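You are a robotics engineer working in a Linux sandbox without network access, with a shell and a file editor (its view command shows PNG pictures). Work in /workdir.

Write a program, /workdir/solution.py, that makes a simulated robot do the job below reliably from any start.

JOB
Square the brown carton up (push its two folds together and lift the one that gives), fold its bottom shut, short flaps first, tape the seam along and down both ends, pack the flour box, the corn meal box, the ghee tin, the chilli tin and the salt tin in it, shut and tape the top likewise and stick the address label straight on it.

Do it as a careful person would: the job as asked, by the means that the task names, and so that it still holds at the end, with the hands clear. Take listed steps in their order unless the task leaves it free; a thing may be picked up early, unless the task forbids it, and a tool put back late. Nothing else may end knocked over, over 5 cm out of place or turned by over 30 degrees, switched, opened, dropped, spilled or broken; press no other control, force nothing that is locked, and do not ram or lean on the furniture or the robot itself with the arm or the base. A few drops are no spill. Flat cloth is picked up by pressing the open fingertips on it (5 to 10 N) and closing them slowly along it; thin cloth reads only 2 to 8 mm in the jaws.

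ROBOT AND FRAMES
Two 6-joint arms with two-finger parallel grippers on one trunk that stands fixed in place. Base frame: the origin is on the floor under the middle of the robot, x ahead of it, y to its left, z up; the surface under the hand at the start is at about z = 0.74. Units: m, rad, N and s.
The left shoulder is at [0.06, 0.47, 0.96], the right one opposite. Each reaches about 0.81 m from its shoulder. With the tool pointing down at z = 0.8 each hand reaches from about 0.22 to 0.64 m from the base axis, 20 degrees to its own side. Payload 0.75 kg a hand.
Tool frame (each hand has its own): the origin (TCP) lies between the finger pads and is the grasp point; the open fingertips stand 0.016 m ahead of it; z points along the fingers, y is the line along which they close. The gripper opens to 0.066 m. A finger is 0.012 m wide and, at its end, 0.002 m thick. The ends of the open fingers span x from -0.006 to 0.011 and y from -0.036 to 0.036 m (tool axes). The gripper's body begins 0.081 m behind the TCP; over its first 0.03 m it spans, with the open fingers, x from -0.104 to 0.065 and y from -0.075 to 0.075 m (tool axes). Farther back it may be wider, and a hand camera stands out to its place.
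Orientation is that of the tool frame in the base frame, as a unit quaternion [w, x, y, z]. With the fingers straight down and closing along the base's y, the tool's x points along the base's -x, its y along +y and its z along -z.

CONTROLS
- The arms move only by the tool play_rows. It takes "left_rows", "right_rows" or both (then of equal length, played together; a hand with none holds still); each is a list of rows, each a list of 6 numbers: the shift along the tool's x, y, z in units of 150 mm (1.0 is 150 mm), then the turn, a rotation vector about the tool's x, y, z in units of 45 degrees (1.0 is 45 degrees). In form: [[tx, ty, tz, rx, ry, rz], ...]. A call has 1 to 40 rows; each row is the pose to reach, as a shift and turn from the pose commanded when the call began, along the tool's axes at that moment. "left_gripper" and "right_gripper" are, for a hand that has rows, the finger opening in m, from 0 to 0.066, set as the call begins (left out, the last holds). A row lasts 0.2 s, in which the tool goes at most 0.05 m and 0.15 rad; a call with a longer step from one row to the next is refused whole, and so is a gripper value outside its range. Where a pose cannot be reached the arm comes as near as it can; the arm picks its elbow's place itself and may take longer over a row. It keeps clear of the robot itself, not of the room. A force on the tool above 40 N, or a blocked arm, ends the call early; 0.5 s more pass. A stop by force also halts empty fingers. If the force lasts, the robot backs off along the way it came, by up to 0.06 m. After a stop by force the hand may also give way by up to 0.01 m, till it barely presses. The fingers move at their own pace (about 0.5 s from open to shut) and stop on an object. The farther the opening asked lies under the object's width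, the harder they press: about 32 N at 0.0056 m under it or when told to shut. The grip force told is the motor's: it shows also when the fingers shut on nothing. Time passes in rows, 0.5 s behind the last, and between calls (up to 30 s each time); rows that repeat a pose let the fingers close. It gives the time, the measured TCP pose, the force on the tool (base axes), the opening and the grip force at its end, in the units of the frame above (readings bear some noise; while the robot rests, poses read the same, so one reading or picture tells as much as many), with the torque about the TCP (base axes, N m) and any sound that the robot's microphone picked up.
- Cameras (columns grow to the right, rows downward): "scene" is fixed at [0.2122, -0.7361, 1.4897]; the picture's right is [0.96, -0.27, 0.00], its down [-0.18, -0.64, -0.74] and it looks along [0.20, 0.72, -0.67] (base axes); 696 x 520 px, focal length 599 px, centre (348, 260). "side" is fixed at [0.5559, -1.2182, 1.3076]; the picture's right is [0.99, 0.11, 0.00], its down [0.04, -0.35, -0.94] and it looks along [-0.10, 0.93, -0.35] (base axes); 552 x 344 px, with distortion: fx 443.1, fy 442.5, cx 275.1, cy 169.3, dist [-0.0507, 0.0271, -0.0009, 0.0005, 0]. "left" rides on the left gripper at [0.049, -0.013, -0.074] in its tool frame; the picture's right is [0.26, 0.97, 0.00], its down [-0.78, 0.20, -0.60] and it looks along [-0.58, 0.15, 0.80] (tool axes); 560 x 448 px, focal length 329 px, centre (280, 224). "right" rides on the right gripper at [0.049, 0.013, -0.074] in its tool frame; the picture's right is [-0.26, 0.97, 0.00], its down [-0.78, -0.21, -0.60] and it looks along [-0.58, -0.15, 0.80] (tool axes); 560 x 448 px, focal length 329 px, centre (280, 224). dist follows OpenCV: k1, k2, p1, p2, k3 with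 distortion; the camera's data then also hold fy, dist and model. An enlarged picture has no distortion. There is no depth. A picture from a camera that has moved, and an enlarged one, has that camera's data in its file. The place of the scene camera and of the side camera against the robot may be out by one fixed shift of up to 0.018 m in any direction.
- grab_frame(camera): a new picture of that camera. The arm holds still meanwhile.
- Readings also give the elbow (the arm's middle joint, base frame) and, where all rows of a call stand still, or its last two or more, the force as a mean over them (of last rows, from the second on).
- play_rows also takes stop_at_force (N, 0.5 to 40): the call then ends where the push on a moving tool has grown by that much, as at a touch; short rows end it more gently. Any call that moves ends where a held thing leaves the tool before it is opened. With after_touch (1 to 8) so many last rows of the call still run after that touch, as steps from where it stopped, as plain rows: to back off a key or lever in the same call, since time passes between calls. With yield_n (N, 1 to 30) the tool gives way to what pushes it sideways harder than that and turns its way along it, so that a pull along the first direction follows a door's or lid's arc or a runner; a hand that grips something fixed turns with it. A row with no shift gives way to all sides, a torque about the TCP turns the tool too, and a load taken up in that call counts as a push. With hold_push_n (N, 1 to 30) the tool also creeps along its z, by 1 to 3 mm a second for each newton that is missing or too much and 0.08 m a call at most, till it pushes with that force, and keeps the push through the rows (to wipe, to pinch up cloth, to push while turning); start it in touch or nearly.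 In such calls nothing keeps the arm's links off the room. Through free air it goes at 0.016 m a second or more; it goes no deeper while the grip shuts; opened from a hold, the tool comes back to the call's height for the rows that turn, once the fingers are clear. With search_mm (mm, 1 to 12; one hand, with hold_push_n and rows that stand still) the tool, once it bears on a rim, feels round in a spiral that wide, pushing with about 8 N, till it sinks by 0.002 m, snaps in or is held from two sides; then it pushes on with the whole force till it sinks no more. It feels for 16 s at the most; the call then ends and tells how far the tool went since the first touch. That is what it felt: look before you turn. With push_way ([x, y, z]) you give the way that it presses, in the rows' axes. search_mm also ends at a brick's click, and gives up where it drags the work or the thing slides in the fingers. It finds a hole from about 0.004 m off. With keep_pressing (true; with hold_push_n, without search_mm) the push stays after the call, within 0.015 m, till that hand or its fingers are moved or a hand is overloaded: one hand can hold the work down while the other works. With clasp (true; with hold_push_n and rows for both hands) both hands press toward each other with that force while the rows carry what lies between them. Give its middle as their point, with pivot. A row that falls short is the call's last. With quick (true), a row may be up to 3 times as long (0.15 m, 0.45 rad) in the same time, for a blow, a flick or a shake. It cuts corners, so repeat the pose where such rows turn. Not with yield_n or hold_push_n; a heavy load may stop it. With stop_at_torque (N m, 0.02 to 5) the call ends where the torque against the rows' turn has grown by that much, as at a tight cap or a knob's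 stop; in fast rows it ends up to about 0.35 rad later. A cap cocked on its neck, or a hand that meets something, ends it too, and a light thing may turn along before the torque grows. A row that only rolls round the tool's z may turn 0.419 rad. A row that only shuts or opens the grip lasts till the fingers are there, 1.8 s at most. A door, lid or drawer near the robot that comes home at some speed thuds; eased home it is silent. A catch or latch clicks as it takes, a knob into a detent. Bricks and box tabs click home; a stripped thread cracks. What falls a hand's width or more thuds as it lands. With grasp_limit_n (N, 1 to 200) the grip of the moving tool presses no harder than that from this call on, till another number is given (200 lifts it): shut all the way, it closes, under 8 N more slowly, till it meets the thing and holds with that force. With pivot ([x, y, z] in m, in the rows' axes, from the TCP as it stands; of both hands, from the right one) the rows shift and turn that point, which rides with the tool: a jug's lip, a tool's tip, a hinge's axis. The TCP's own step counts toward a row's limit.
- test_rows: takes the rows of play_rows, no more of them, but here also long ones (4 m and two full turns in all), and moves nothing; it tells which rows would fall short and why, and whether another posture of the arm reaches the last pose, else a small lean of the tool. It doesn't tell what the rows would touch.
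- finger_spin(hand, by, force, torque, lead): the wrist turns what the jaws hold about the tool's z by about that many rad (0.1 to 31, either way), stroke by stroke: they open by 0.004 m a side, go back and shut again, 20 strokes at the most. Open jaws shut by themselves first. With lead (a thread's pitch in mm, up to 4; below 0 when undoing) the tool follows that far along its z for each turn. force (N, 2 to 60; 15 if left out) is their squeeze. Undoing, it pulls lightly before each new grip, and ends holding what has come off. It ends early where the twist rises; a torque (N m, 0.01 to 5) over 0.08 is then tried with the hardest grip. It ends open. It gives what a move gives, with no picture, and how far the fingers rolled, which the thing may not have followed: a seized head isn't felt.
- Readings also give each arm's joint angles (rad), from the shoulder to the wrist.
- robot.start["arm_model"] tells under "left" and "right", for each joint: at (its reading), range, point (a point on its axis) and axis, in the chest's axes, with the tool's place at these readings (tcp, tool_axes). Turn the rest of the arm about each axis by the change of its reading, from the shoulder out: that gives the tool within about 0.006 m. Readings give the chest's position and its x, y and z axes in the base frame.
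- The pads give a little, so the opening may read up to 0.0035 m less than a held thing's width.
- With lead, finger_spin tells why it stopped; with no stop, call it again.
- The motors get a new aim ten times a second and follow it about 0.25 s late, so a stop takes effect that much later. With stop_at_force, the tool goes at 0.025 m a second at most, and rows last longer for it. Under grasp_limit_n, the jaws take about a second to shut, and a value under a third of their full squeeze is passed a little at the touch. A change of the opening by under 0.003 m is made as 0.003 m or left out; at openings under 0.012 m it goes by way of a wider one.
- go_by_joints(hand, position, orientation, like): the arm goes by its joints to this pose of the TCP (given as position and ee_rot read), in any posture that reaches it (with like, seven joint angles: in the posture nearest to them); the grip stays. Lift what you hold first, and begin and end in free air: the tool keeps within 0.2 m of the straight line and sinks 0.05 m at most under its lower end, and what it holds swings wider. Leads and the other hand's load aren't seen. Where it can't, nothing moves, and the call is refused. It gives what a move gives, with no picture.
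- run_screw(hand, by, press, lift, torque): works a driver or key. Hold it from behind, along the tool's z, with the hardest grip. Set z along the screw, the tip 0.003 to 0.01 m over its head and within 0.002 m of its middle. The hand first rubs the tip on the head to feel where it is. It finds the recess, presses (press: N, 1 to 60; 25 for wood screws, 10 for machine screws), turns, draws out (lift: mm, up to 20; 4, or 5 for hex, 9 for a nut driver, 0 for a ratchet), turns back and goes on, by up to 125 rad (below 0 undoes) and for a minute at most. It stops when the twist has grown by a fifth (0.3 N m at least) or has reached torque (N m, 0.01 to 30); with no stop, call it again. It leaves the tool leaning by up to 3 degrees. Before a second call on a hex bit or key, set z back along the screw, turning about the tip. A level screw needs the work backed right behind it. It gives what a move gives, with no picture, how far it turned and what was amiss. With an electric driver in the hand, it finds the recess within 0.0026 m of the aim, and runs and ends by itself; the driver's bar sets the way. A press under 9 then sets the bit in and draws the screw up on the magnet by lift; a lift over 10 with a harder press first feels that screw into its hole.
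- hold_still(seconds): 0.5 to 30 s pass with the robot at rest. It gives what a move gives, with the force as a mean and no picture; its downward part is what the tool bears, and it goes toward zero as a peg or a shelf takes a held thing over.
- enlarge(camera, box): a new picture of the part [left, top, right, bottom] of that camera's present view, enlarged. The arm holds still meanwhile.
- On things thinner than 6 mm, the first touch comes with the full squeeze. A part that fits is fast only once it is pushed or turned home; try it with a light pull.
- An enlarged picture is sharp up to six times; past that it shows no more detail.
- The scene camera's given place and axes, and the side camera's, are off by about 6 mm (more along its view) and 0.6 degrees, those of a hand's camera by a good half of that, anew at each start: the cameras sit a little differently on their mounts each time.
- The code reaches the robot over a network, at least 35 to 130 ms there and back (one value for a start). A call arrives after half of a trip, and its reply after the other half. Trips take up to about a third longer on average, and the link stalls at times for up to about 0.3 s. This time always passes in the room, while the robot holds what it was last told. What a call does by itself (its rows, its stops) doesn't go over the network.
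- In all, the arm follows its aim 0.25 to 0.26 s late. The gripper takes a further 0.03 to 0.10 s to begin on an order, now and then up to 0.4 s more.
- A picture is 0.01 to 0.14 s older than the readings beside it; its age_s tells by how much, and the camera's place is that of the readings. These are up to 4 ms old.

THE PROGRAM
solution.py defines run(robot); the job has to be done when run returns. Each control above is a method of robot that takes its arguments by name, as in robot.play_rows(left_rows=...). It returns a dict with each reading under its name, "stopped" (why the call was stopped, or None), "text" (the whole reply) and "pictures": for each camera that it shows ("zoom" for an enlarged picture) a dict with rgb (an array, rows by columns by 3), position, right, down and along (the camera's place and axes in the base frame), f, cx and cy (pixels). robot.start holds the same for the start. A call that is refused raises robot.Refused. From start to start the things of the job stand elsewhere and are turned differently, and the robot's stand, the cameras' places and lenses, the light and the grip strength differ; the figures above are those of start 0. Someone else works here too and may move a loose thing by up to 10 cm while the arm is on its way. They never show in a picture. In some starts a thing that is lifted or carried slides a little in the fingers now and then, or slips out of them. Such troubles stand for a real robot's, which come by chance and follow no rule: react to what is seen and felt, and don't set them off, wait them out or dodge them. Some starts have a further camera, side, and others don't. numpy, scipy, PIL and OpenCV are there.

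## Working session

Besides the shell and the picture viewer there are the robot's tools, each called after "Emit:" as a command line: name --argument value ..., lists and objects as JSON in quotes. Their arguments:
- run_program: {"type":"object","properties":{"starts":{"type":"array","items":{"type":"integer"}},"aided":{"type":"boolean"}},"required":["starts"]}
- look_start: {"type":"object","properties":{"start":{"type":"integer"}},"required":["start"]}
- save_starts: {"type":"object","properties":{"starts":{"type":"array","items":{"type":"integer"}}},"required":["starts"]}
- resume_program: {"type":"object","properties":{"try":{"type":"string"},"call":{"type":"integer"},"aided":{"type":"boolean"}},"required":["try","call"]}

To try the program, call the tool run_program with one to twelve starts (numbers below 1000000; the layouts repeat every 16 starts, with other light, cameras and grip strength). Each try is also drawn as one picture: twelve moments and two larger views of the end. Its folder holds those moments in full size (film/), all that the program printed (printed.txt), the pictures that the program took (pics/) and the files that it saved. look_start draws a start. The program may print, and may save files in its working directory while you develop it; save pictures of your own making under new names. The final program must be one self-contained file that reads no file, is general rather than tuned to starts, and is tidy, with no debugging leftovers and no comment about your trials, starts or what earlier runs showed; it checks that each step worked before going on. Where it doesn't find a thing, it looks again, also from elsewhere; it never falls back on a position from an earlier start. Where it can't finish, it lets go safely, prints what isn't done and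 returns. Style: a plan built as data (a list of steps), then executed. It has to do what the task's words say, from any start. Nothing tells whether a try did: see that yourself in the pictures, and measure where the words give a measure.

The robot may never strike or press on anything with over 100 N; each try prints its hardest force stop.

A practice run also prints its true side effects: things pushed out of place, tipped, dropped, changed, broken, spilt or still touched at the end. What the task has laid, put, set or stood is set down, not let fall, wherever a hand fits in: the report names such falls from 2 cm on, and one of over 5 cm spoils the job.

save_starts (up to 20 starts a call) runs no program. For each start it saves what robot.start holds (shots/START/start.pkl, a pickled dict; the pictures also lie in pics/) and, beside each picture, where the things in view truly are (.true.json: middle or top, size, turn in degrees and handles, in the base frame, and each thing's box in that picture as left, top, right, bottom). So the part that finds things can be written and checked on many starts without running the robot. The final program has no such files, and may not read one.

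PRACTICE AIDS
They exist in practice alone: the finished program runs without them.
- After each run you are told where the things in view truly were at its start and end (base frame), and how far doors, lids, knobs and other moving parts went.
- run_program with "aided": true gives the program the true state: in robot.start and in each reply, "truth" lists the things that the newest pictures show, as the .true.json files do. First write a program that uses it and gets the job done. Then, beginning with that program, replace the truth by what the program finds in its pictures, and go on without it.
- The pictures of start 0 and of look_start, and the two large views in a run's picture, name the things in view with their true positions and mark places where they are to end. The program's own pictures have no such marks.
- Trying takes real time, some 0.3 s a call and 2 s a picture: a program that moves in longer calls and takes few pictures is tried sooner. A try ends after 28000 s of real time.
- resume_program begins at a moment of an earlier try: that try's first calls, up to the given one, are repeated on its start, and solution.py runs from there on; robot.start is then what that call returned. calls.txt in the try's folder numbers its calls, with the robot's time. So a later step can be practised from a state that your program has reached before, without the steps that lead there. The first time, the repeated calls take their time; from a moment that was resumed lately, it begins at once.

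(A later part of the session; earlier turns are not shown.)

```bash
cd /workdir/dev; cat j2.py
```

```text
# ---------------------------------------------------------------- squaring the carton up

def make_room(job):
    """Choose where each part of the job is done, and set aside the goods that stand in the way."""
    F, sites = job.box, job.sites
    sites["squaring"] = F if ready_to_square(job) else site(job, SQUARING, range(-105, -74, 10), F)
    sites["bottom"] = site(job, TAPING[HIGH], range(155, 171, 5), level([job.near + 0.14, 0.02, TABLE], rad(155)))
    sites["shutting"] = site(job, SHUTTING, [90], sites["bottom"])
    sites["packing"] = site(job, PACKING, range(135, 171, 5), sites["bottom"])
    sites["top"] = site(job, TAPING[LOW], range(135, 171, 5), sites["packing"])
    sites["label"] = site(job, LABELLING, range(135, 171, 5), sites["top"])
    names = in_the_way(job)
    for name in names:
        taken, box = room_needed(job)
        set_aside(job, name, taken[taken[:, 2] < TABLE + 0.06], box)
    if names:
        measure_flat(job)


def room_needed(job):
    """Points that the carton and the left hand will take up in squaring it, and the rim of the open box in packing it."""
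    sites = job.sites
    return (np.vstack([at(C, SQUARING.outline) for C in sliding_way(job, job.box, sites["squaring"])]
                      + [at(sites["squaring"], hand_points(SQUARING.left)), at(sites["shutting"], rim_points(0.26, 0.3))]),
            at(sites["packing"], rim_points(0.33, 0.27)))


def in_the_way(job, margin=0.015):
    """The goods that stand too near the room needed, from left to right."""
    taken, box = room_needed(job)
    return [name for name in sorted(GOODS, key=lambda name: -job.spots[name][1, 3])
            if clearance(taken, discs(job, [name])) < margin or np.linalg.norm(box - job.spots[name][:3, 3], axis=1).min() < 0.075 + margin]


def ready_to_square(job):
    return suits(job, SQUARING, job.box) and abs(wrap(yaw_of(job.box) + math.pi / 2)) < rad(20)


def sliding_way(job, F, goal):
    """Frames from F to goal on which the flat carton stays off the table's far part."""
    way = [blend(F, goal, s) for s in np.linspace(0, 1, 9)]
    return [shifted(C, min(0, job.far + 0.003 - at(C, FLAT)[..., 0].max()) * X) for C in way]


def slide_flat(job):
    """Slide and turn the flat carton, with both hands pressing on it, to where it can be squared up."""
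    for _ in range(6):
        F, goal = job.box, job.sites["squaring"]
        if ready_to_square(job):
            return
        turn = np.clip(wrap(yaw_of(goal) - yaw_of(F)), -1.2, 1.2)
        way = sliding_way(job, F, level(goal[:3, 3], yaw_of(F) + turn))
        across = F[:3, :3].T @ heading(math.pi / 2 - turn / 2)

        def hand(arm, C, z=0.0):
            p = at(C, np.clip(0.13 * arm.side * across - 0.03 * F[0, :3], [-0.14, -0.09, 0], [0.14, 0.09, 0])) + (0.008 + z) * UP
            out = (p - arm.shoulder) * [1, 1, 0]
            return tip(p, axes(slant(np.interp(np.linalg.norm(out), [0.55, 0.7], [12, 36]), unit(out)), x=-out))

        for arm in job.arms:
            job.ready(arm, [hand(arm, F, 0.13)] + [hand(arm, C) for C in way])
        job.move({arm: hand(arm, F, 0.025) for arm in job.arms}, grips={job.L: 0, job.R: 0})
        job.settle(*job.arms)
        job.move({arm: hand(arm, F) for arm in job.arms}, pushes={arm: -6 * UP for arm in job.arms}, step=0.01)
        drag = {arm: 2.5 * unit(hand(arm, way[-1])[:3, 3] - hand(arm, way[-2])[:3, 3] + 1e-6) - 6 * UP for arm in job.arms}
        job.move({arm: [hand(arm, C) for C in way[1:]] for arm in job.arms}, pushes=drag, step=0.012, rest=1)
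        brief("slid")  #D
        job.move({arm: hand(arm, way[-1], 0.015) for arm in job.arms}, step=0.008)
        job.move({arm: hand(arm, way[-1], 0.15) for arm in job.arms}, grips={job.L: 0.066, job.R: 0.066})
        job.box = way[-1]
        measure_flat(job)
    if margins(job, SQUARING, [job.box]).min() < -0.012:
        raise Trouble("the flat carton could not be slid to a clear place")


def lift_fold(job, lean):
    """Push the folds together, lift the one that gives and lead it up till the walls stand. Returns whether they do."""
    L, R, F = job.L, job.R, job.box
    ex = F[:3, 0]
    left, right = lambda *how: F @ behind_fold(*how), lambda angle, out=0, up=0: F @ on_fold(angle, out, up, lean)
    span = lambda: np.linalg.norm(R.tips - L.tips)

    def lead(angles, force, down, step=0.01):
        low = angles[0] < 20
        stopped = job.move({L: [left(a) for a in angles], R: [right(a) for a in angles]}, step=step, rest=int(low),
                           pushes={L: force * ex - 1.5 * low * UP, R: -force * ex - down * UP})
        brief(f"to{angles[-1]} span={mm(span())} slack={mm((R.lag - L.lag) @ ex)}")  #D
        return not stopped and (R.lag - L.lag) @ ex < 0.022

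    job.ready(L, [left(2, 0.01, 0.12), left(2), left(90)])
    job.ready(R, [right(2, 0.007, 0.12), right(2), right(94), right(137)])
    job.move({L: left(2, 0.01, 0.015), R: right(2, 0.007, 0.015)}, grips={L: 0.04, R: HOOK})
    job.settle(L, R)
    job.move({L: left(2, 0.008), R: right(2, 0.007)}, pushes={L: -1.5 * UP, R: -2 * UP}, step=0.008, rest=1)
    held, flat = lead([2], 8, 1.5, 0.008), span()
    if held and lead([10], 17, 0, 0.006) and lead([25, 35], 7, 2):
        if span() > flat - 0.008:
            lead([2], 4, 0)
        elif lead([45], 5, 3) and lead([58, 70, 80, 92], 4, 5):
            return True
    job.move({arm: shifted(arm.aim, -0.025 * arm.side * ex) for arm in job.arms}, step=0.008)
    job.move({arm: shifted(arm.aim, 0.18 * UP) for arm in job.arms})
    return False


def break_in(job):
    """Lead the lifted fold on past square and hold it there, so that the walls stay standing."""
    L, R, F = job.L, job.R, job.box
    ex = F[:3, 0]
    job.move({R: F @ on_fold(94)}, pushes={R: -4 * ex - 8 * UP}, rest=1)
    brief("press")  #D
    job.move({L: [shifted(L.aim, -0.03 * ex + 0.04 * UP), shifted(L.aim, -0.14 * ex + 0.2 * UP)]})
    job.move({R: [F @ on_fold(a) for a in np.linspace(94, 137, 6)]}, pushes={R: -6 * UP}, step=0.008)
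    brief("over")  #D
    job.wait(8)
    job.move({R: [F @ on_fold(a) for a in np.linspace(137, 94, 6)]}, pushes={R: -3 * UP}, step=0.008)
    brief("back")  #D
    job.move({R: [shifted(R.aim, 0.03 * ex + 0.012 * UP), shifted(R.aim, 0.05 * ex + 0.08 * UP)]}, step=0.012)
    brief("free")  #D


def tube(values):
    return placed(carton([0] * 4, [0] * 4, values[3], LYING))(values)


def square_up(job):
    slide_flat(job)
    F = job.box
    lifted = lift_fold(job, (13, 18, 10, 22, 15)[job.attempt])
    if lifted:
        break_in(job)
    job.move({}, grips={job.L: 0.066, job.R: 0.066})
    guess = values_of(shifted(F, 0.08 * F[:3, 0])) + [0.2] if lifted else values_of(F) + [rad(88)]
    job.shear = measure(job, tube, guess, [0.03, 0.03, 0.15, 0.4], 0.15 * lifted, [3])[3]
    state("tube")  #D


# ---------------------------------------------------------------- turning and moving the box

def tumbling(E, goal, middle):
    """Frames on which the box turns about its middle from E to goal, just off the table."""
    corners = slab([0, 0, middle], [0.217, 0.157, 2 * middle])
    way = [blend(E @ pose(middle * UP), goal @ pose(middle * UP), s) @ pose(-middle * UP) for s in np.linspace(0, 1, 7)]
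    return [shifted(C, (TABLE + 0.018 - at(C, corners)[:, 2].min()) * UP) for C in way] + [goal]


def carry_by_flap(job, arm, H, way):
    """Pinch a flap, with the tool at H in the box's frame, and lead the box through the frames of way."""
    poses = [C @ H for C in way]
    job.ready(arm, [shifted(backed(poses[0], 0.075), 0.06 * UP), backed(poses[0], 0.07)] + poses)
    job.move({arm: backed(poses[0], 0.065)}, grips={arm: 0.055})
    job.settle(arm)
    job.move({arm: poses[0]}, step=0.015)
    job.move({}, grips={arm: 0}, rest=3, grasp_limit_n=200)
    brief("pinch", arm.name[0].upper())  #D
    held = 0.0006 < arm.gap < 0.007 and not job.move({arm: poses[1:-1]}, step=0.015, turn=0.08)
    brief("over", arm.name[0].upper())  #D
    if held:
        job.move({arm: poses[-1]}, step=0.008, rest=1)
        brief("down", arm.name[0].upper())  #D
    job.move({}, grips={arm: 0.035}, rest=2)
    job.move({arm: [backed(arm.aim, 0.07), shifted(backed(arm.aim, 0.08), 0.04 * UP)]}, step=0.02)
    job.move({}, grips={arm: 0.066})
    return held


def clasp(job, hand, way, gap):
    """Take the box between both hands, at hand(side, away) in its frame, and lead it through the frames of way."""
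    arms = job.arms
    hands = lambda C, away=0: {arm: C @ hand(arm.side, away) for arm in arms}
    squeeze = lambda C: {arm: 6 * (hands(C)[arm] - hands(C, 1)[arm])[:3, 3] for arm in arms}
    for arm in arms:
        beside = hands(way[0], 0.035)[arm]
        job.ready(arm, [shifted(beside, 0.12 * UP), beside] + [hands(C)[arm] for C in way])
    job.move(hands(way[0], 0.03), grips={arm: gap for arm in arms})
    job.settle(*arms)
    stopped = job.move(hands(way[0]), pushes=squeeze(way[0]), step=0.01)
    brief("clasp")  #D
    held = not stopped and sum(arm.lag @ arm.push / 6 for arm in arms) > -0.014
    if held:
        job.move({arm: [hands(C)[arm] for C in way[1:-1]] for arm in arms}, pushes=squeeze(way[-1]), step=0.015, turn=0.08)
        brief("over")  #D
        job.move(hands(way[-1]), pushes=squeeze(way[-1]), step=0.008, turn=0.08)
        brief("down")  #D
    C = way[-1 if held else 0]
    job.move(hands(C, 0.015), step=0.006)
    job.move({arm: [T, shifted(T, (TABLE + 0.27 - T[2, 3]) * UP)] for arm, T in hands(C, 0.045).items()})
    job.move({}, grips={arm: 0.066 for arm in arms})
    return held


def stand_up(job):
    """Stand the tube on its top flaps, so that its bottom is up."""
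    E, goal = job.box @ lying(job.shear), job.sites["shutting"]
    if clasp(job, at_tube, [E] + tumbling(E, goal, 0.1275), 0.042):
        measure_box(job, goal, 0, 0)
    else:
        job.shear = measure(job, tube, values_of(job.box) + [job.shear], [0.03, 0.03, 0.15, 0.4], 0.15, [3])[3]


def well_placed(job, goal, work):
    B = job.box
    return abs(wrap(yaw_of(B) - yaw_of(goal))) < rad(9) and (suits(job, work, B) or apart(B, goal)[0] < 0.008)


def shift_open_box(job, name, work):
    """Carry the box, bottom up, by a long flap to the site of this name unless it is near enough."""
    goal = job.sites[name]
    for _ in range(3):
        B = job.box
        if well_placed(job, goal, work):
            return
        way = [B] + [shifted(blend(B, goal, s), 0.012 * UP) for s in np.linspace(0, 1, 5)] + [goal]
        measure_box(job, goal if carry_by_flap(job, job.L, ON_LONG_FLAP, way) else B, 0, job.flaps[2:].mean())
    if margins(job, work, [job.box]).min() < -0.015:
        raise Trouble("the box could not be brought to a good place")


def shift_box(job, name, work):
    """Bring the box, between both hands, to the site of this name unless it is near enough."""
    goal = job.sites[name]
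    hand = lambda side, away: at_side(side, away, 0.065 if job.upright else 0.135)
    for _ in range(3):
        B = job.box
        if well_placed(job, goal, work):
            return
        way = [B] + [shifted(blend(B, goal, s), 0.008 * (not job.upright) * UP) for s in np.linspace(0, 1, 5)] + [goal]
        measure_box(job, goal if clasp(job, hand, way, 0.066) else B, job.flaps[:2].mean(), job.flaps[2:].mean())
    if margins(job, work, [job.box]).min() < -0.015:
        raise Trouble("the box could not be brought to a good place")


# ---------------------------------------------------------------- flaps

def follow(job, arms, stages, place, normal, force=None):
    """Lead hands through stages (angle, more force), each pushing along its normal with what it takes to keep up."""
    force = force or {arm: 0.0 for arm in arms}
    for angle, more in stages:
        n = {arm: normal(arm, angle) for arm in arms}
        if job.move({arm: place(arm, angle) for arm in arms}, pushes={arm: (force[arm] + more) * n[arm] for arm in arms}, step=0.012):
            raise Trouble("a hand was stopped at a flap")
        for arm in arms:
            force[arm] = np.clip(force[arm] + more + 0.8 * (arm.lag @ n[arm]) / arm.give(n[arm]), 0, 14)
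        state(f"{angle} " + " ".join(f"{force[arm]:.1f} {mm(arm.lag)}" for arm in arms)) if VERBOSE or (angle, more) == stages[-1] else 0  #D
    return force


def inward(B, kind):
    """The way to push a flap shut, by hand and angle."""
    return lambda arm, a: B[:3, :3] @ -(math.cos(rad(max(a, 0))) * outward(kind, arm.side) + math.sin(rad(max(a, 0))) * UP)


FOLDING = [(0, 1), (8, 4), (16, 1), (25, 0), (35, 0), (48, 0), (62, 0), (76, 0), (90, 0)]


def fold_bottom(job, kind, beyond, hold):
    """Fold a pair of the bottom's flaps in and on through the angles beyond, and hold them there for some seconds."""
    B, arms = job.box, job.arms
    place = lambda arm, angle, off=0.005: B @ bottom_flap(kind, arm.side, angle, off)
    for arm in arms:
        job.ready(arm, [shifted(place(arm, 0, 0.035), 0.05 * UP)] + [place(arm, a) for a in [0, 45, 90] + beyond])
    job.move({arm: place(arm, 0, 0.03) for arm in arms}, grips={arm: 0.05 * (kind == "long") for arm in arms})
    job.settle(*arms)
    follow(job, arms, FOLDING + [(a, 0) for a in beyond], place, inward(B, kind))
    job.wait(hold)
    back = [(120, 0.005), (90, 0.005), (80, 0.03)] if kind == "short" else [(60, 0.005), (30, 0.02), (10, 0.035)]
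    job.move({arm: [place(arm, *way) for way in back] for arm in arms}, step=0.02)
    job.move({arm: shifted(arm.aim, (TABLE + 0.29 - arm.tips[2]) * UP) for arm in arms})
    job.move({}, grips={arm: 0.066 for arm in arms})
    state("off")  #D


def fold_bottom_short(job):
    shift_open_box(job, "shutting", SHUTTING)
    fold_bottom(job, "short", [105, 120, 135, 150], 10)
    measure_box(job, job.box, 0, 88)


def fold_bottom_long(job):
    if abs(job.flaps[0]) < 15:
        shift_open_box(job, "bottom", TAPING[HIGH])
    fold_bottom(job, "long", [90], 6)
    measure_box(job, job.box, 48, 88)
```

```bash
cd /workdir/dev; cat j0.py j1.py
```

```text
# ---------------------------------------------------------------- finding things

GOODS = ("flour box", "corn meal box", "ghee tin", "chilli tin", "salt tin")
ARM_DOUBT = [0.012, 0.012, 0.015, 0.03, 0.03, 0.05] + [0.006] * 3 + [0.002] * 3
PLATFORM = 0.17


class Job(Bot):
    """The robot, and what it has found out about the things on the table."""

    def __init__(self, robot):
        super().__init__(robot)
        self.box = self.shear = self.flaps = self.views = None
        self.near = self.far = None
        self.grip = self.gun_home = self.edge = None
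        self.spots, self.sites, self.packed = {}, {}, set()
        self.tipped = self.upright = self.unbroken = self.has_gun = False
        self.attempt = 0

    def view(self, arm):
        return View(self.robot.grab_frame(camera=arm.name)["pictures"][arm.name], arm)

    def aim_at(self, arm, target, lean=15, distance=0.36, swing=0):
        """The pose for a picture of target from the side of the arm's shoulder, or as near to that as the arm reaches."""
        target = np.array([*target[:2], TABLE + 0.02])
        for turn, more in itertools.product((swing, 0, 30, -30), (0, 10, -10, 20, -20, 30)):
            out = heading(math.atan2(*(target - arm.shoulder)[1::-1]) + rad(turn))
            T = arm.gaze(target - distance * slant(lean + more, out), target, -out)
            hand = at(T, HAND)
            if 0.25 < arm.span(T) < REACH and arm.elbow_out(T) < ELBOW_ROOM and hand[:, 0].min() > 0.08 and hand[:, 1].max() < arm.wall - 0.02:
                return T
        log("      NO LOOK", mm(target))  #D
        return arm.park

    def look(self, arm, target, *how):
        self.ready(arm, [self.aim_at(arm, target, *how)])
        return self.view(arm)

    def park(self, *arms):
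        for arm in arms or self.arms:
            self.ready(arm, [arm.park])

    def wait(self, seconds):
        self.took(self.robot.hold_still(seconds=seconds))


def cardboard(views):
    return [view.colour("brown") * (1 - view.colour("orange")) for view in views]


def spot_flat_carton(job):
    """Roughly where the flat carton lies, give or take a half turn."""
    views = []
    for arm in job.arms:
        views.append(job.look(arm, [0.42, 0.06 + 0.12 * job.attempt * arm.side], 25, 0.42))
        job.park(arm)
    masks = cardboard(views)
    seeds = [[*p, a] for p in blobs(views, masks, TABLE, 0.3) for a in np.radians(range(0, 180, 15))]
    return search(placed([FLAT.reshape(-1, 3)]), seeds, [0.02, 0.02, 0.1], views, masks)[:1]


def varied_looks(arm, target, count=7):
    """Poses that show target and differ in their joint angles as much as can be."""
    found = []
    for x, y, z, roll in itertools.product((0.24, 0.33, 0.42), (-0.06, 0.06, 0.18, 0.3), (1.08, 1.15), range(-120, 121, 40)):
        T = arm.gaze(np.array([x, target[1] + arm.side * y, z]), target, -heading(rad(roll)))
        hand = at(T, HAND)
        if hand[:, 2].min() > 0.93 and 0.15 < hand[:, 0].min() and hand[:, 0].max() < target[0] + 0.1 and arm.span(T) < REACH and arm.elbow_out(T) < ELBOW_ROOM:
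            q, miss = arm.ik(T, [0.8, 0.3, 1.3, 0, 1.3, 0.5], 20)
            if miss < 3e-4 and q[4] > 0 and arm.room(q, [T]) > 0.3:
                found.append((q, T))
    chosen = found[:1]
    while len(chosen) < min(count, len(found)):
        chosen.append(max(found, key=lambda f: min(np.linalg.norm((f[0] - q) * [2, 2, 2, 1, 1.5, 0.6]) for q, _ in chosen)))
    return [T for _, T in sorted(chosen, key=lambda f: f[0][5])]


def calibrate(job):
    """Find the flat carton, and from many views of it by how much the joints' readings and the cameras are out."""
    job.park()
    job.move({}, grips={job.L: 0.066, job.R: 0.066})
    errors = lambda x, arm: np.split(x[3:15] if arm is job.L else x[15:], 2)
    for guess in spot_flat_carton(job):
        views = []
        for arm in job.arms:
            for T in varied_looks(arm, np.array([*guess[:2], TABLE])):
                job.ready(arm, [T])
                views.append(job.view(arm))
            job.park(arm)
        masks, cameras = cardboard(views), lambda x: [view.placed(*errors(x, view.arm)) for view in views]
        x, share, n = max((fit(placed(FLAT), np.r_[guess - [0, 0, half], np.zeros(24)], [0.05, 0.05, 0.2] + 2 * ARM_DOUBT, views, masks,
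                               (60, 45, 32, 24, 16, 12, 8, 6, 4, 4, 4), cameras) for half in (0, math.pi)), key=lambda f: f[1])
        log("   calibrated", x[:3], round(share, 2), n, mm(x[3:15]), mm(x[15:]))  #D
        if share > 0.7:
            for arm in job.arms:
                arm.calibrate(*errors(x, arm))
            for view, camera in zip(views, cameras(x)):
                view.camera = camera
            job.box = level([*x[:2], TABLE], x[2])
            check_flat(job)  #D
            job.near = -table_edge(views, -X, (-0.46, -0.15), (-0.4, 0.6), -PLATFORM)
            job.far = max(job.near + 0.36, at(job.box, FLAT)[..., 0].max())


def may_lie(job, name):
    """A test of whether a thing may be at a place, given where the others are."""
    def test(p):
        others = [F for other, F in job.spots.items() if other != name and F[2, 3] == TABLE]
        side = p[1] > -0.05 if name in GOODS else p[1] < (job.spots["tape gun"][1, 3] - 0.05 if name == "label" else 0)
        return side and p[0] > job.near - 0.02 and all(np.linalg.norm(p - F[:2, 3]) > 0.04 for F in others)
    return test


def seek(job, name, views=()):
    """Find a thing: in the views at hand, else where it was seen last, else all over its side of the table."""
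    arm = job.L if name in GOODS else job.R
    targets = [[x, y] for y in ((0.3, 0.5, 0.12) if arm is job.L else (-0.2, -0.4)) for x in (0.3, 0.46, 0.62)]
    looks = [(job.spots[name][:2, 3], 15, 0.34, swing) for swing in (0, 45) if name in job.spots]
    looks += [(target, lean, 0.38, swing) for lean, swing in ((20, 0), (30, -30 * arm.side)) for target in targets]
    F = find(name, views, may_lie(job, name))
    while F is None and looks:
        F = find(name, [job.look(arm, *looks.pop(0))], may_lie(job, name))
    if F is None:
        raise Trouble(f"the {name} was not found")
    job.spots[name] = F
    check_spot(job, name)  #D
    return F


def survey(job):
    """Find the goods, the tape gun, the label and the table's left edge, where a wall may stand."""
    views = [job.look(job.L, [job.near + x, y], 20, 0.38) for x, y in ((0.12, 0.28), (0.12, 0.5), (0.35, 0.5), (0.35, 0.28))]
    job.L.wall = table_edge(views, Y, (0.5, 0.85), (job.near, job.near + 0.4), job.L.wall)
    for name in GOODS:
        job.L.wall = max(job.L.wall, seek(job, name, views)[1, 3] + 0.08)
    job.park(job.L)
    views = [job.look(job.R, [job.near + 0.25, y], 20, 0.38) for y in (-0.2, -0.38)]
    for name in ("tape gun", "label"):
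        seek(job, name, views)
    job.park(job.R)


def around(guess):
    """Values of x, y and yaw round those of guess."""
    return [np.r_[guess[:2] + d, guess[2] + a] for d in itertools.product((-0.12, -0.06, 0, 0.06, 0.12), repeat=2) for a in (-0.4, 0, 0.4)]


def measure(job, shape, guess, doubt, height, hinges=()):
    """Look at the carton with both hands and fit shape to it; the first three values are its x, y and yaw."""
    guess = np.array(guess, float)
    for attempt in range(3):
        job.views, middle = [], np.array([*guess[:2], TABLE + height / 2])
        for arm in job.arms:
            eye = [max(middle[0] - 0.1, 0.24) + 0.03 * attempt, middle[1] + arm.side * 0.27, TABLE + 0.33 + 0.4 * height]
            job.ready(arm, [arm.gaze(np.array(eye), middle)])
            job.views.append(job.view(arm))
        masks, start = cardboard(job.views), guess
        for _ in range(4):
            x, share, n = fit(shape, start, doubt, job.views, masks, (30, 22, 16, 12, 8, 6, 5, 5))
            log("   measure", mm(x[:2]), np.degrees(x[2:]).round(1), round(share, 2), n, "views", job.views[0].n)  #D
            start = swing(coverage(shape, job.views, masks), x, hinges)
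            if start is x and share > 0.55 and n > 60:
                job.box = level([*x[:2], TABLE], x[2])
                return x
            if share < 0.45 or start is x:
                seeds = [np.r_[place, rest[3:]] for place in around(guess) for rest in (guess, start)]
                start = search(shape, seeds, [0.02, 0.02, 0.1] + [0] * (len(guess) - 3), job.views, masks)[0]
        guess = start
    raise Trouble("the carton could not be measured")


def values_of(F):
    return [*F[:2, 3], yaw_of(F)]


def measure_flat(job):
    """Find the flat carton again."""
    measure(job, placed(FLAT), values_of(job.box), [0.03, 0.03, 0.15], 0)
    check_flat(job)  #D
    return job.box


def standing(job):
    """The shape of the standing box: x, y, yaw, the angles of its left, right, near and far upper flaps, and shear."""
    return lambda v: placed(carton([v[3], v[5], v[4], v[6]], [job.upright * math.pi / 2] * 4, v[7]))(v)


def measure_box(job, B, long, short):
    """Find the standing box near B, and the angles of its upper flaps, which should be near these."""
    guess = values_of(B) + [rad(long), rad(long), rad(short), rad(short), 0]
    doubt = [0.03, 0.03, 0.15, 0.2, 0.2] + [0.05 if short > 80 else 0.2] * 2 + [0.02 if job.upright else 0.1]
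    job.flaps = np.degrees(measure(job, standing(job), guess, doubt, 0.16 if job.upright else 0.25, range(3, 7))[3:7])
    check_box(job)  #D


def watch_box(job, view):
    """A function that tells where the box has gone since this view, from a new picture of the same hand in the same place."""
    B, shape = job.box, placed(standing(job)([0, 0, 0, *np.radians(job.flaps), 0]) - TABLE * UP)

    def seen(guess, view):
        masks = cardboard([view])
        for start in (lambda: guess, lambda: search(shape, around(guess), [0.02, 0.02, 0.1], [view], masks)[0]):
            x, share, n = fit(shape, start(), [0.03, 0.03, 0.15], [view], masks, (22, 16, 12, 8, 6, 5, 5))
            log("      watch", mm(x[:2]), round(deg(x[2]), 1), round(share, 2), n)  #D
            if share > 0.6 and n > 40:
                return x
        return guess

    first = last = seen(np.array(values_of(B)), view)

    def frame():
        nonlocal last
        last = seen(last, job.view(view.arm))
        x = values_of(B) + last - first
        job.box = level([*x[:2], TABLE], x[2])
        return job.box

    return frame


# ---------------------------------------------------------------- room to work

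BOX_DISCS = [(x, 0, 0.036, 0.042) for x in (-0.027, 0, 0.027)]
DISCS = {
    "flour box": BOX_DISCS, "corn meal box": BOX_DISCS,
    "ghee tin": [(0, 0, 0.027, 0.042)], "chilli tin": [(0, 0, 0.023, 0.036)], "salt tin": [(0, 0, 0.023, 0.036)],
    "tape gun": [(0.035, 0.009, 0.056, 0.058), (0.1, -0.03, 0.025, 0.058), (0.14, -0.05, 0.018, 0.058)]
    + [(x, -0.017, 0.015, 0.046) for x in np.arange(-0.145, -0.02, 0.02)],
    "label": [(0.026, 0, 0.08, 0.078), (-0.03, 0, 0.048, 0.078)],
}
GUN_RESERVE = 0.033
HAND_AT_GUN = np.array([[x, 0.04, 0] for x in (-0.06, -0.08, -0.1)])
FINGERS = np.array([[x, s * y, z] for s in (-1, 1) for x, y, z in ((0, 0.036, TIP), (0.011, 0.038, 0), (-0.011, 0.038, 0),
                                                                   (0.018, 0.044, -0.025), (-0.018, 0.044, -0.025), (0, 0.055, -0.05))])


def discs(job, names):
    """These things as upright discs: x, y, radius and top."""
    return np.array([[*at(job.spots[name], [x, y, 0])[:2], r, TABLE + top] for name in names for x, y, r, top in DISCS[name]] + [[9, 9, 0, 0]])


def clearance(points, obstacles):
    beside = np.linalg.norm(points[..., None, :2] - obstacles[:, :2], axis=-1) - obstacles[:, 2]
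    return np.maximum(beside, points[..., None, 2] - obstacles[:, 3]).min((-1, -2))


def rim_points(long, wide, z=0.0):
    """Points round a rectangle."""
    ts = np.linspace(-0.5, 0.5, 9)
    return np.array([[long * a, wide * b, z] for t in ts for s in (-0.5, 0.5) for a, b in ((t, s), (s, t))])


def hand_points(poses):
    return np.concatenate([at(T, np.vstack([FINGERS, HAND[2:]])) for T in poses])


Work = collections.namedtuple("Work", "left right outline support uses_gun", defaults=[False])


def margins(job, work, frames):
    """By how much, at each of these frames, the work stays in reach, on the table and clear of gun, label and robot."""
    frames = np.array(frames)
    world = lambda p: np.einsum("nij,pj->npi", frames[:, :3, :3], np.array(p)) + frames[:, None, :3, 3]
    outline = world(work.outline)
    points = np.concatenate([outline, world(hand_points(work.left + work.right))], 1)
    reach = [REACH - np.linalg.norm(world([at(T, [0, 0, -0.2]) for T in poses]) - arm.shoulder, axis=2).max(1)
             for arm, poses in zip(job.arms, (work.left, work.right)) if poses]
    if work.uses_gun:
        reach[1] -= GUN_RESERVE
        reach.append(clearance(outline, np.array([[*p[:2], 0.018, 9] for p in at(job.spots["tape gun"], HAND_AT_GUN)])))
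    return np.array(reach + [frames[:, 0, 3] - job.near - work.support, job.far + 0.01 - outline[..., 0].max(1),
                             np.maximum(points[..., 0] - PLATFORM, points[..., 2] - 0.84).min(1) - 0.005,
                             clearance(points, discs(job, ("tape gun", "label"))) - 0.008])


def suits(job, work, F):
    return margins(job, work, [F]).min() > 0


def site(job, work, yaws, liked):
    """The frame that leaves the work the widest margin and, of those with enough, lies nearest to the one liked."""
    frames = [level([x, y, TABLE], rad(a)) for x in np.arange(job.near + work.support - 0.02, job.far - 0.1, 0.01)
              for y in np.arange(-0.08, 0.22, 0.01) for a in yaws]
    least = np.concatenate([margins(job, work, frames[i:i + 200]).min(0) for i in range(0, len(frames), 200)])
    far = [np.linalg.norm(F[:2, 3] - liked[:2, 3]) + 0.15 * abs(wrap(yaw_of(F) - yaw_of(liked))) for F in frames]
    best = frames[np.argmax(np.minimum(least, 0.012) - 0.05 * np.array(far))]
    log("   site", mm(best[:2, 3]), round(deg(yaw_of(best))), mm(margins(job, work, [best])[:, 0]))  #D
    return best


# ---------------------------------------------------------------- the goods

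def facing(job, name, lean):
    """The frame of one of the goods, turned as far as it looks the same, that leaves the hand most room."""
    F, L = job.spots[name], job.L
    home = math.atan2(*(L.shoulder - F[:3, 3])[1::-1])
    turns = np.radians(range(-90, 91, 15)) if "tin" in name else wrap(yaw_of(F) - home + np.array([0, math.pi]))
    others = discs(job, [other for other in job.spots if other != name])
    if job.upright:
        others = np.vstack([others, [[*p[:2], 0.01, TABLE + 0.15] for p in at(job.box, rim_points(0.33, 0.27))]])

    def merit(turn):
        T = level(F[:3, 3], home + turn) @ grip_of(name, lean)
        body = at(T, HAND[2:])
        off_the_robot = np.maximum(body[:, 0] - PLATFORM, body[:, 2] - 0.88).min()
        room = clearance(hand_points([T]), others), REACH - L.span(T), 2 * off_the_robot, L.wall - 0.01 - body[:, 1].max()
        return min(*room, 0.015) - 0.005 * abs(turn)

    return level(F[:3, 3], home + max(turns, key=merit))


def within_reach(job, T):
    """T, leant by up to 8 degrees about the fingertips if that brings the wrist within reach."""
    out = np.cross(UP, T[:3, 3] - job.L.shoulder)
    for lean in (0, 3, 6, 8):
        leant = swung(T, at(T, [0, 0, TIP]), out, -rad(lean))
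        if job.L.span(leant) < REACH - 0.005:
            break
    return leant


def above(arm, T, height):
    """T raised by height, and drawn in toward the shoulder as far as the arm needs."""
    return arm.drawn_in(shifted(T, height * UP), REACH)


def draw_near(job, name):
    """Slide a thing that is out of the grip's reach toward the shoulder, with the shut fingers on its top."""
    L, F = job.L, job.spots[name]
    out = unit((F[:3, 3] - L.shoulder) * [1, 1, 0])
    T = tip(F[:3, 3] + THINGS[name].size[2] * UP, axes(slant(38, out), x=-out))
    way = np.linalg.norm((F[:3, 3] - L.shoulder)[:2]) - 0.56
    job.ready(L, [shifted(T, 0.08 * UP - 0.06 * out), T, shifted(T, -way * out)])
    job.move({L: shifted(T, 0.02 * UP)}, grips={L: 0})
    job.settle(L)
    job.move({L: T}, pushes={L: -5 * UP}, step=0.008)
    job.move({L: shifted(T, -way * out)}, pushes={L: -5 * UP - 3 * out}, step=0.01)
    job.move({L: shifted(L.aim, 0.08 * UP)}, grips={L: 0.066})
    job.spots[name] = shifted(F, -way * out)


def pick(job, name, lean):
    """Take one of the goods in the left hand. Returns its frame as it was taken and the tool's pose in that, or None."""
    L, H = job.L, grip_of(name, lean)
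    seek(job, name)
    F = facing(job, name, lean)
    if L.span(within_reach(job, F @ H)) > REACH + 0.004:
        return draw_near(job, name)
    T = within_reach(job, F @ H)
    job.ready(L, [above(L, T, 0.15), T])
    job.move({L: above(L, T, 0.05)}, grips={L: 0.066})
    F = track(name, job.view(L), F)
    if F is None:
        job.move({L: above(L, T, 0.15)})
        return None
    job.spots[name], T = F, within_reach(job, F @ H)
    job.settle(L)
    job.move({L: [above(L, T, 0.035), T]}, step=0.012)
    brief("at " + name, "L", False)  #D
    if abs(L.lag[2]) < 0.008:
        job.move({}, grips={L: 0}, rest=5, grasp_limit_n=15)
        brief("shut", "L", False)  #D
        if holds(job, name):
            return F, shifted(inv(F) @ T, -(L.lag @ F[:3, :3]) * [1, 0, 1])
    job.move({}, grips={L: 0.066}, rest=2)
    job.move({L: above(L, T, 0.15)})
    return None


def holds(job, name):
    return abs(job.L.gap - THINGS[name].size[1] + 0.001) < 0.005


def set_down(job, name, goal, H, height):
    """Lower what the left hand holds at H from this height to the frame goal(), and let go there. Returns whether it could."""
    L = job.L
    for _ in range(3):
        for _ in range(2):
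            G = goal()
            T, rise = within_reach(job, G @ H), TABLE + height - G[2, 3]
            job.ready(L, [above(L, T, rise), T])
            if not holds(job, name):
                return False
        job.settle(L)
        job.move({L: shifted(T, 0.006 * UP)}, step=0.012)
        job.move({L: T}, pushes={L: -2.5 * UP}, step=0.008, rest=1)
        brief("down " + name, "L")  #D
        if not holds(job, name):
            return False
        if L.tips[2] < at(T, [0, 0, TIP])[2] + 0.02:
            L.hold(None)
            job.move({L: L.T}, grips={L: min(L.gap + 0.01, 0.066)}, rest=2)
            job.move({L: above(L, T, 0.05)}, step=0.015)
            job.move({L: above(L, T, max(rise, 0.12))})
            job.spots[name] = G
            return True
        job.move({L: above(L, T, rise)}, step=0.02)
    return False


def transfer(job, name, goal, lean, height):
    """Bring one of the goods to the frame goal(its present frame), over everything up to this height."""
    L = job.L
    for _ in range(6):
        F, H = pick(job, name, lean) or (None, None)
        if F is None:
            continue
        L.hold(1.2)
        job.move({L: above(L, F @ H, 0.03)}, step=0.012)
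        if holds(job, name):
            job.move({L: above(L, F @ H, height)}, step=0.02)
        if holds(job, name) and set_down(job, name, lambda: goal(F), H, height):
            return
        if holds(job, name):
            set_down(job, name, lambda: F, H, height)
        L.hold(None)
        job.move({L: above(L, L.aim, max(TABLE + 0.2 - L.tips[2], 0.0))}, grips={L: 0.066})
    raise Trouble(f"the {name} could not be picked up and carried")


def set_aside(job, name, taken, box):
    """Move one of the goods to the nearest spot that is clear of the points taken, of the box and of the others."""
    def goal(F):
        others = discs(job, [other for other in GOODS if other != name])
        size = THINGS[name].size[0] / 2
        spots = np.array([[x, y, TABLE] for x in np.arange(max(job.near + 0.02 + size, 0.29), 0.58, 0.01)
                          for y in np.arange(0.3, job.L.wall - 0.1, 0.01)])
        gaps = np.minimum.reduce([clearance(spots[:, None], others) - size - 0.035,
                                  np.linalg.norm(spots[:, None, :2] - taken[:, :2], axis=2).min(1) - size - 0.025,
                                  np.linalg.norm(spots[:, None, :2] - box[:, :2], axis=2).min(1) - 0.11])
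        best = np.argmax(np.minimum(gaps, 0.015) - 0.03 * np.linalg.norm(spots - F[:3, 3], axis=1))
        log("   aside", name, mm(spots[best]), mm(gaps[best]))  #D
        return level(spots[best], yaw_of(F))

    transfer(job, name, goal, 0, 0.065)
```

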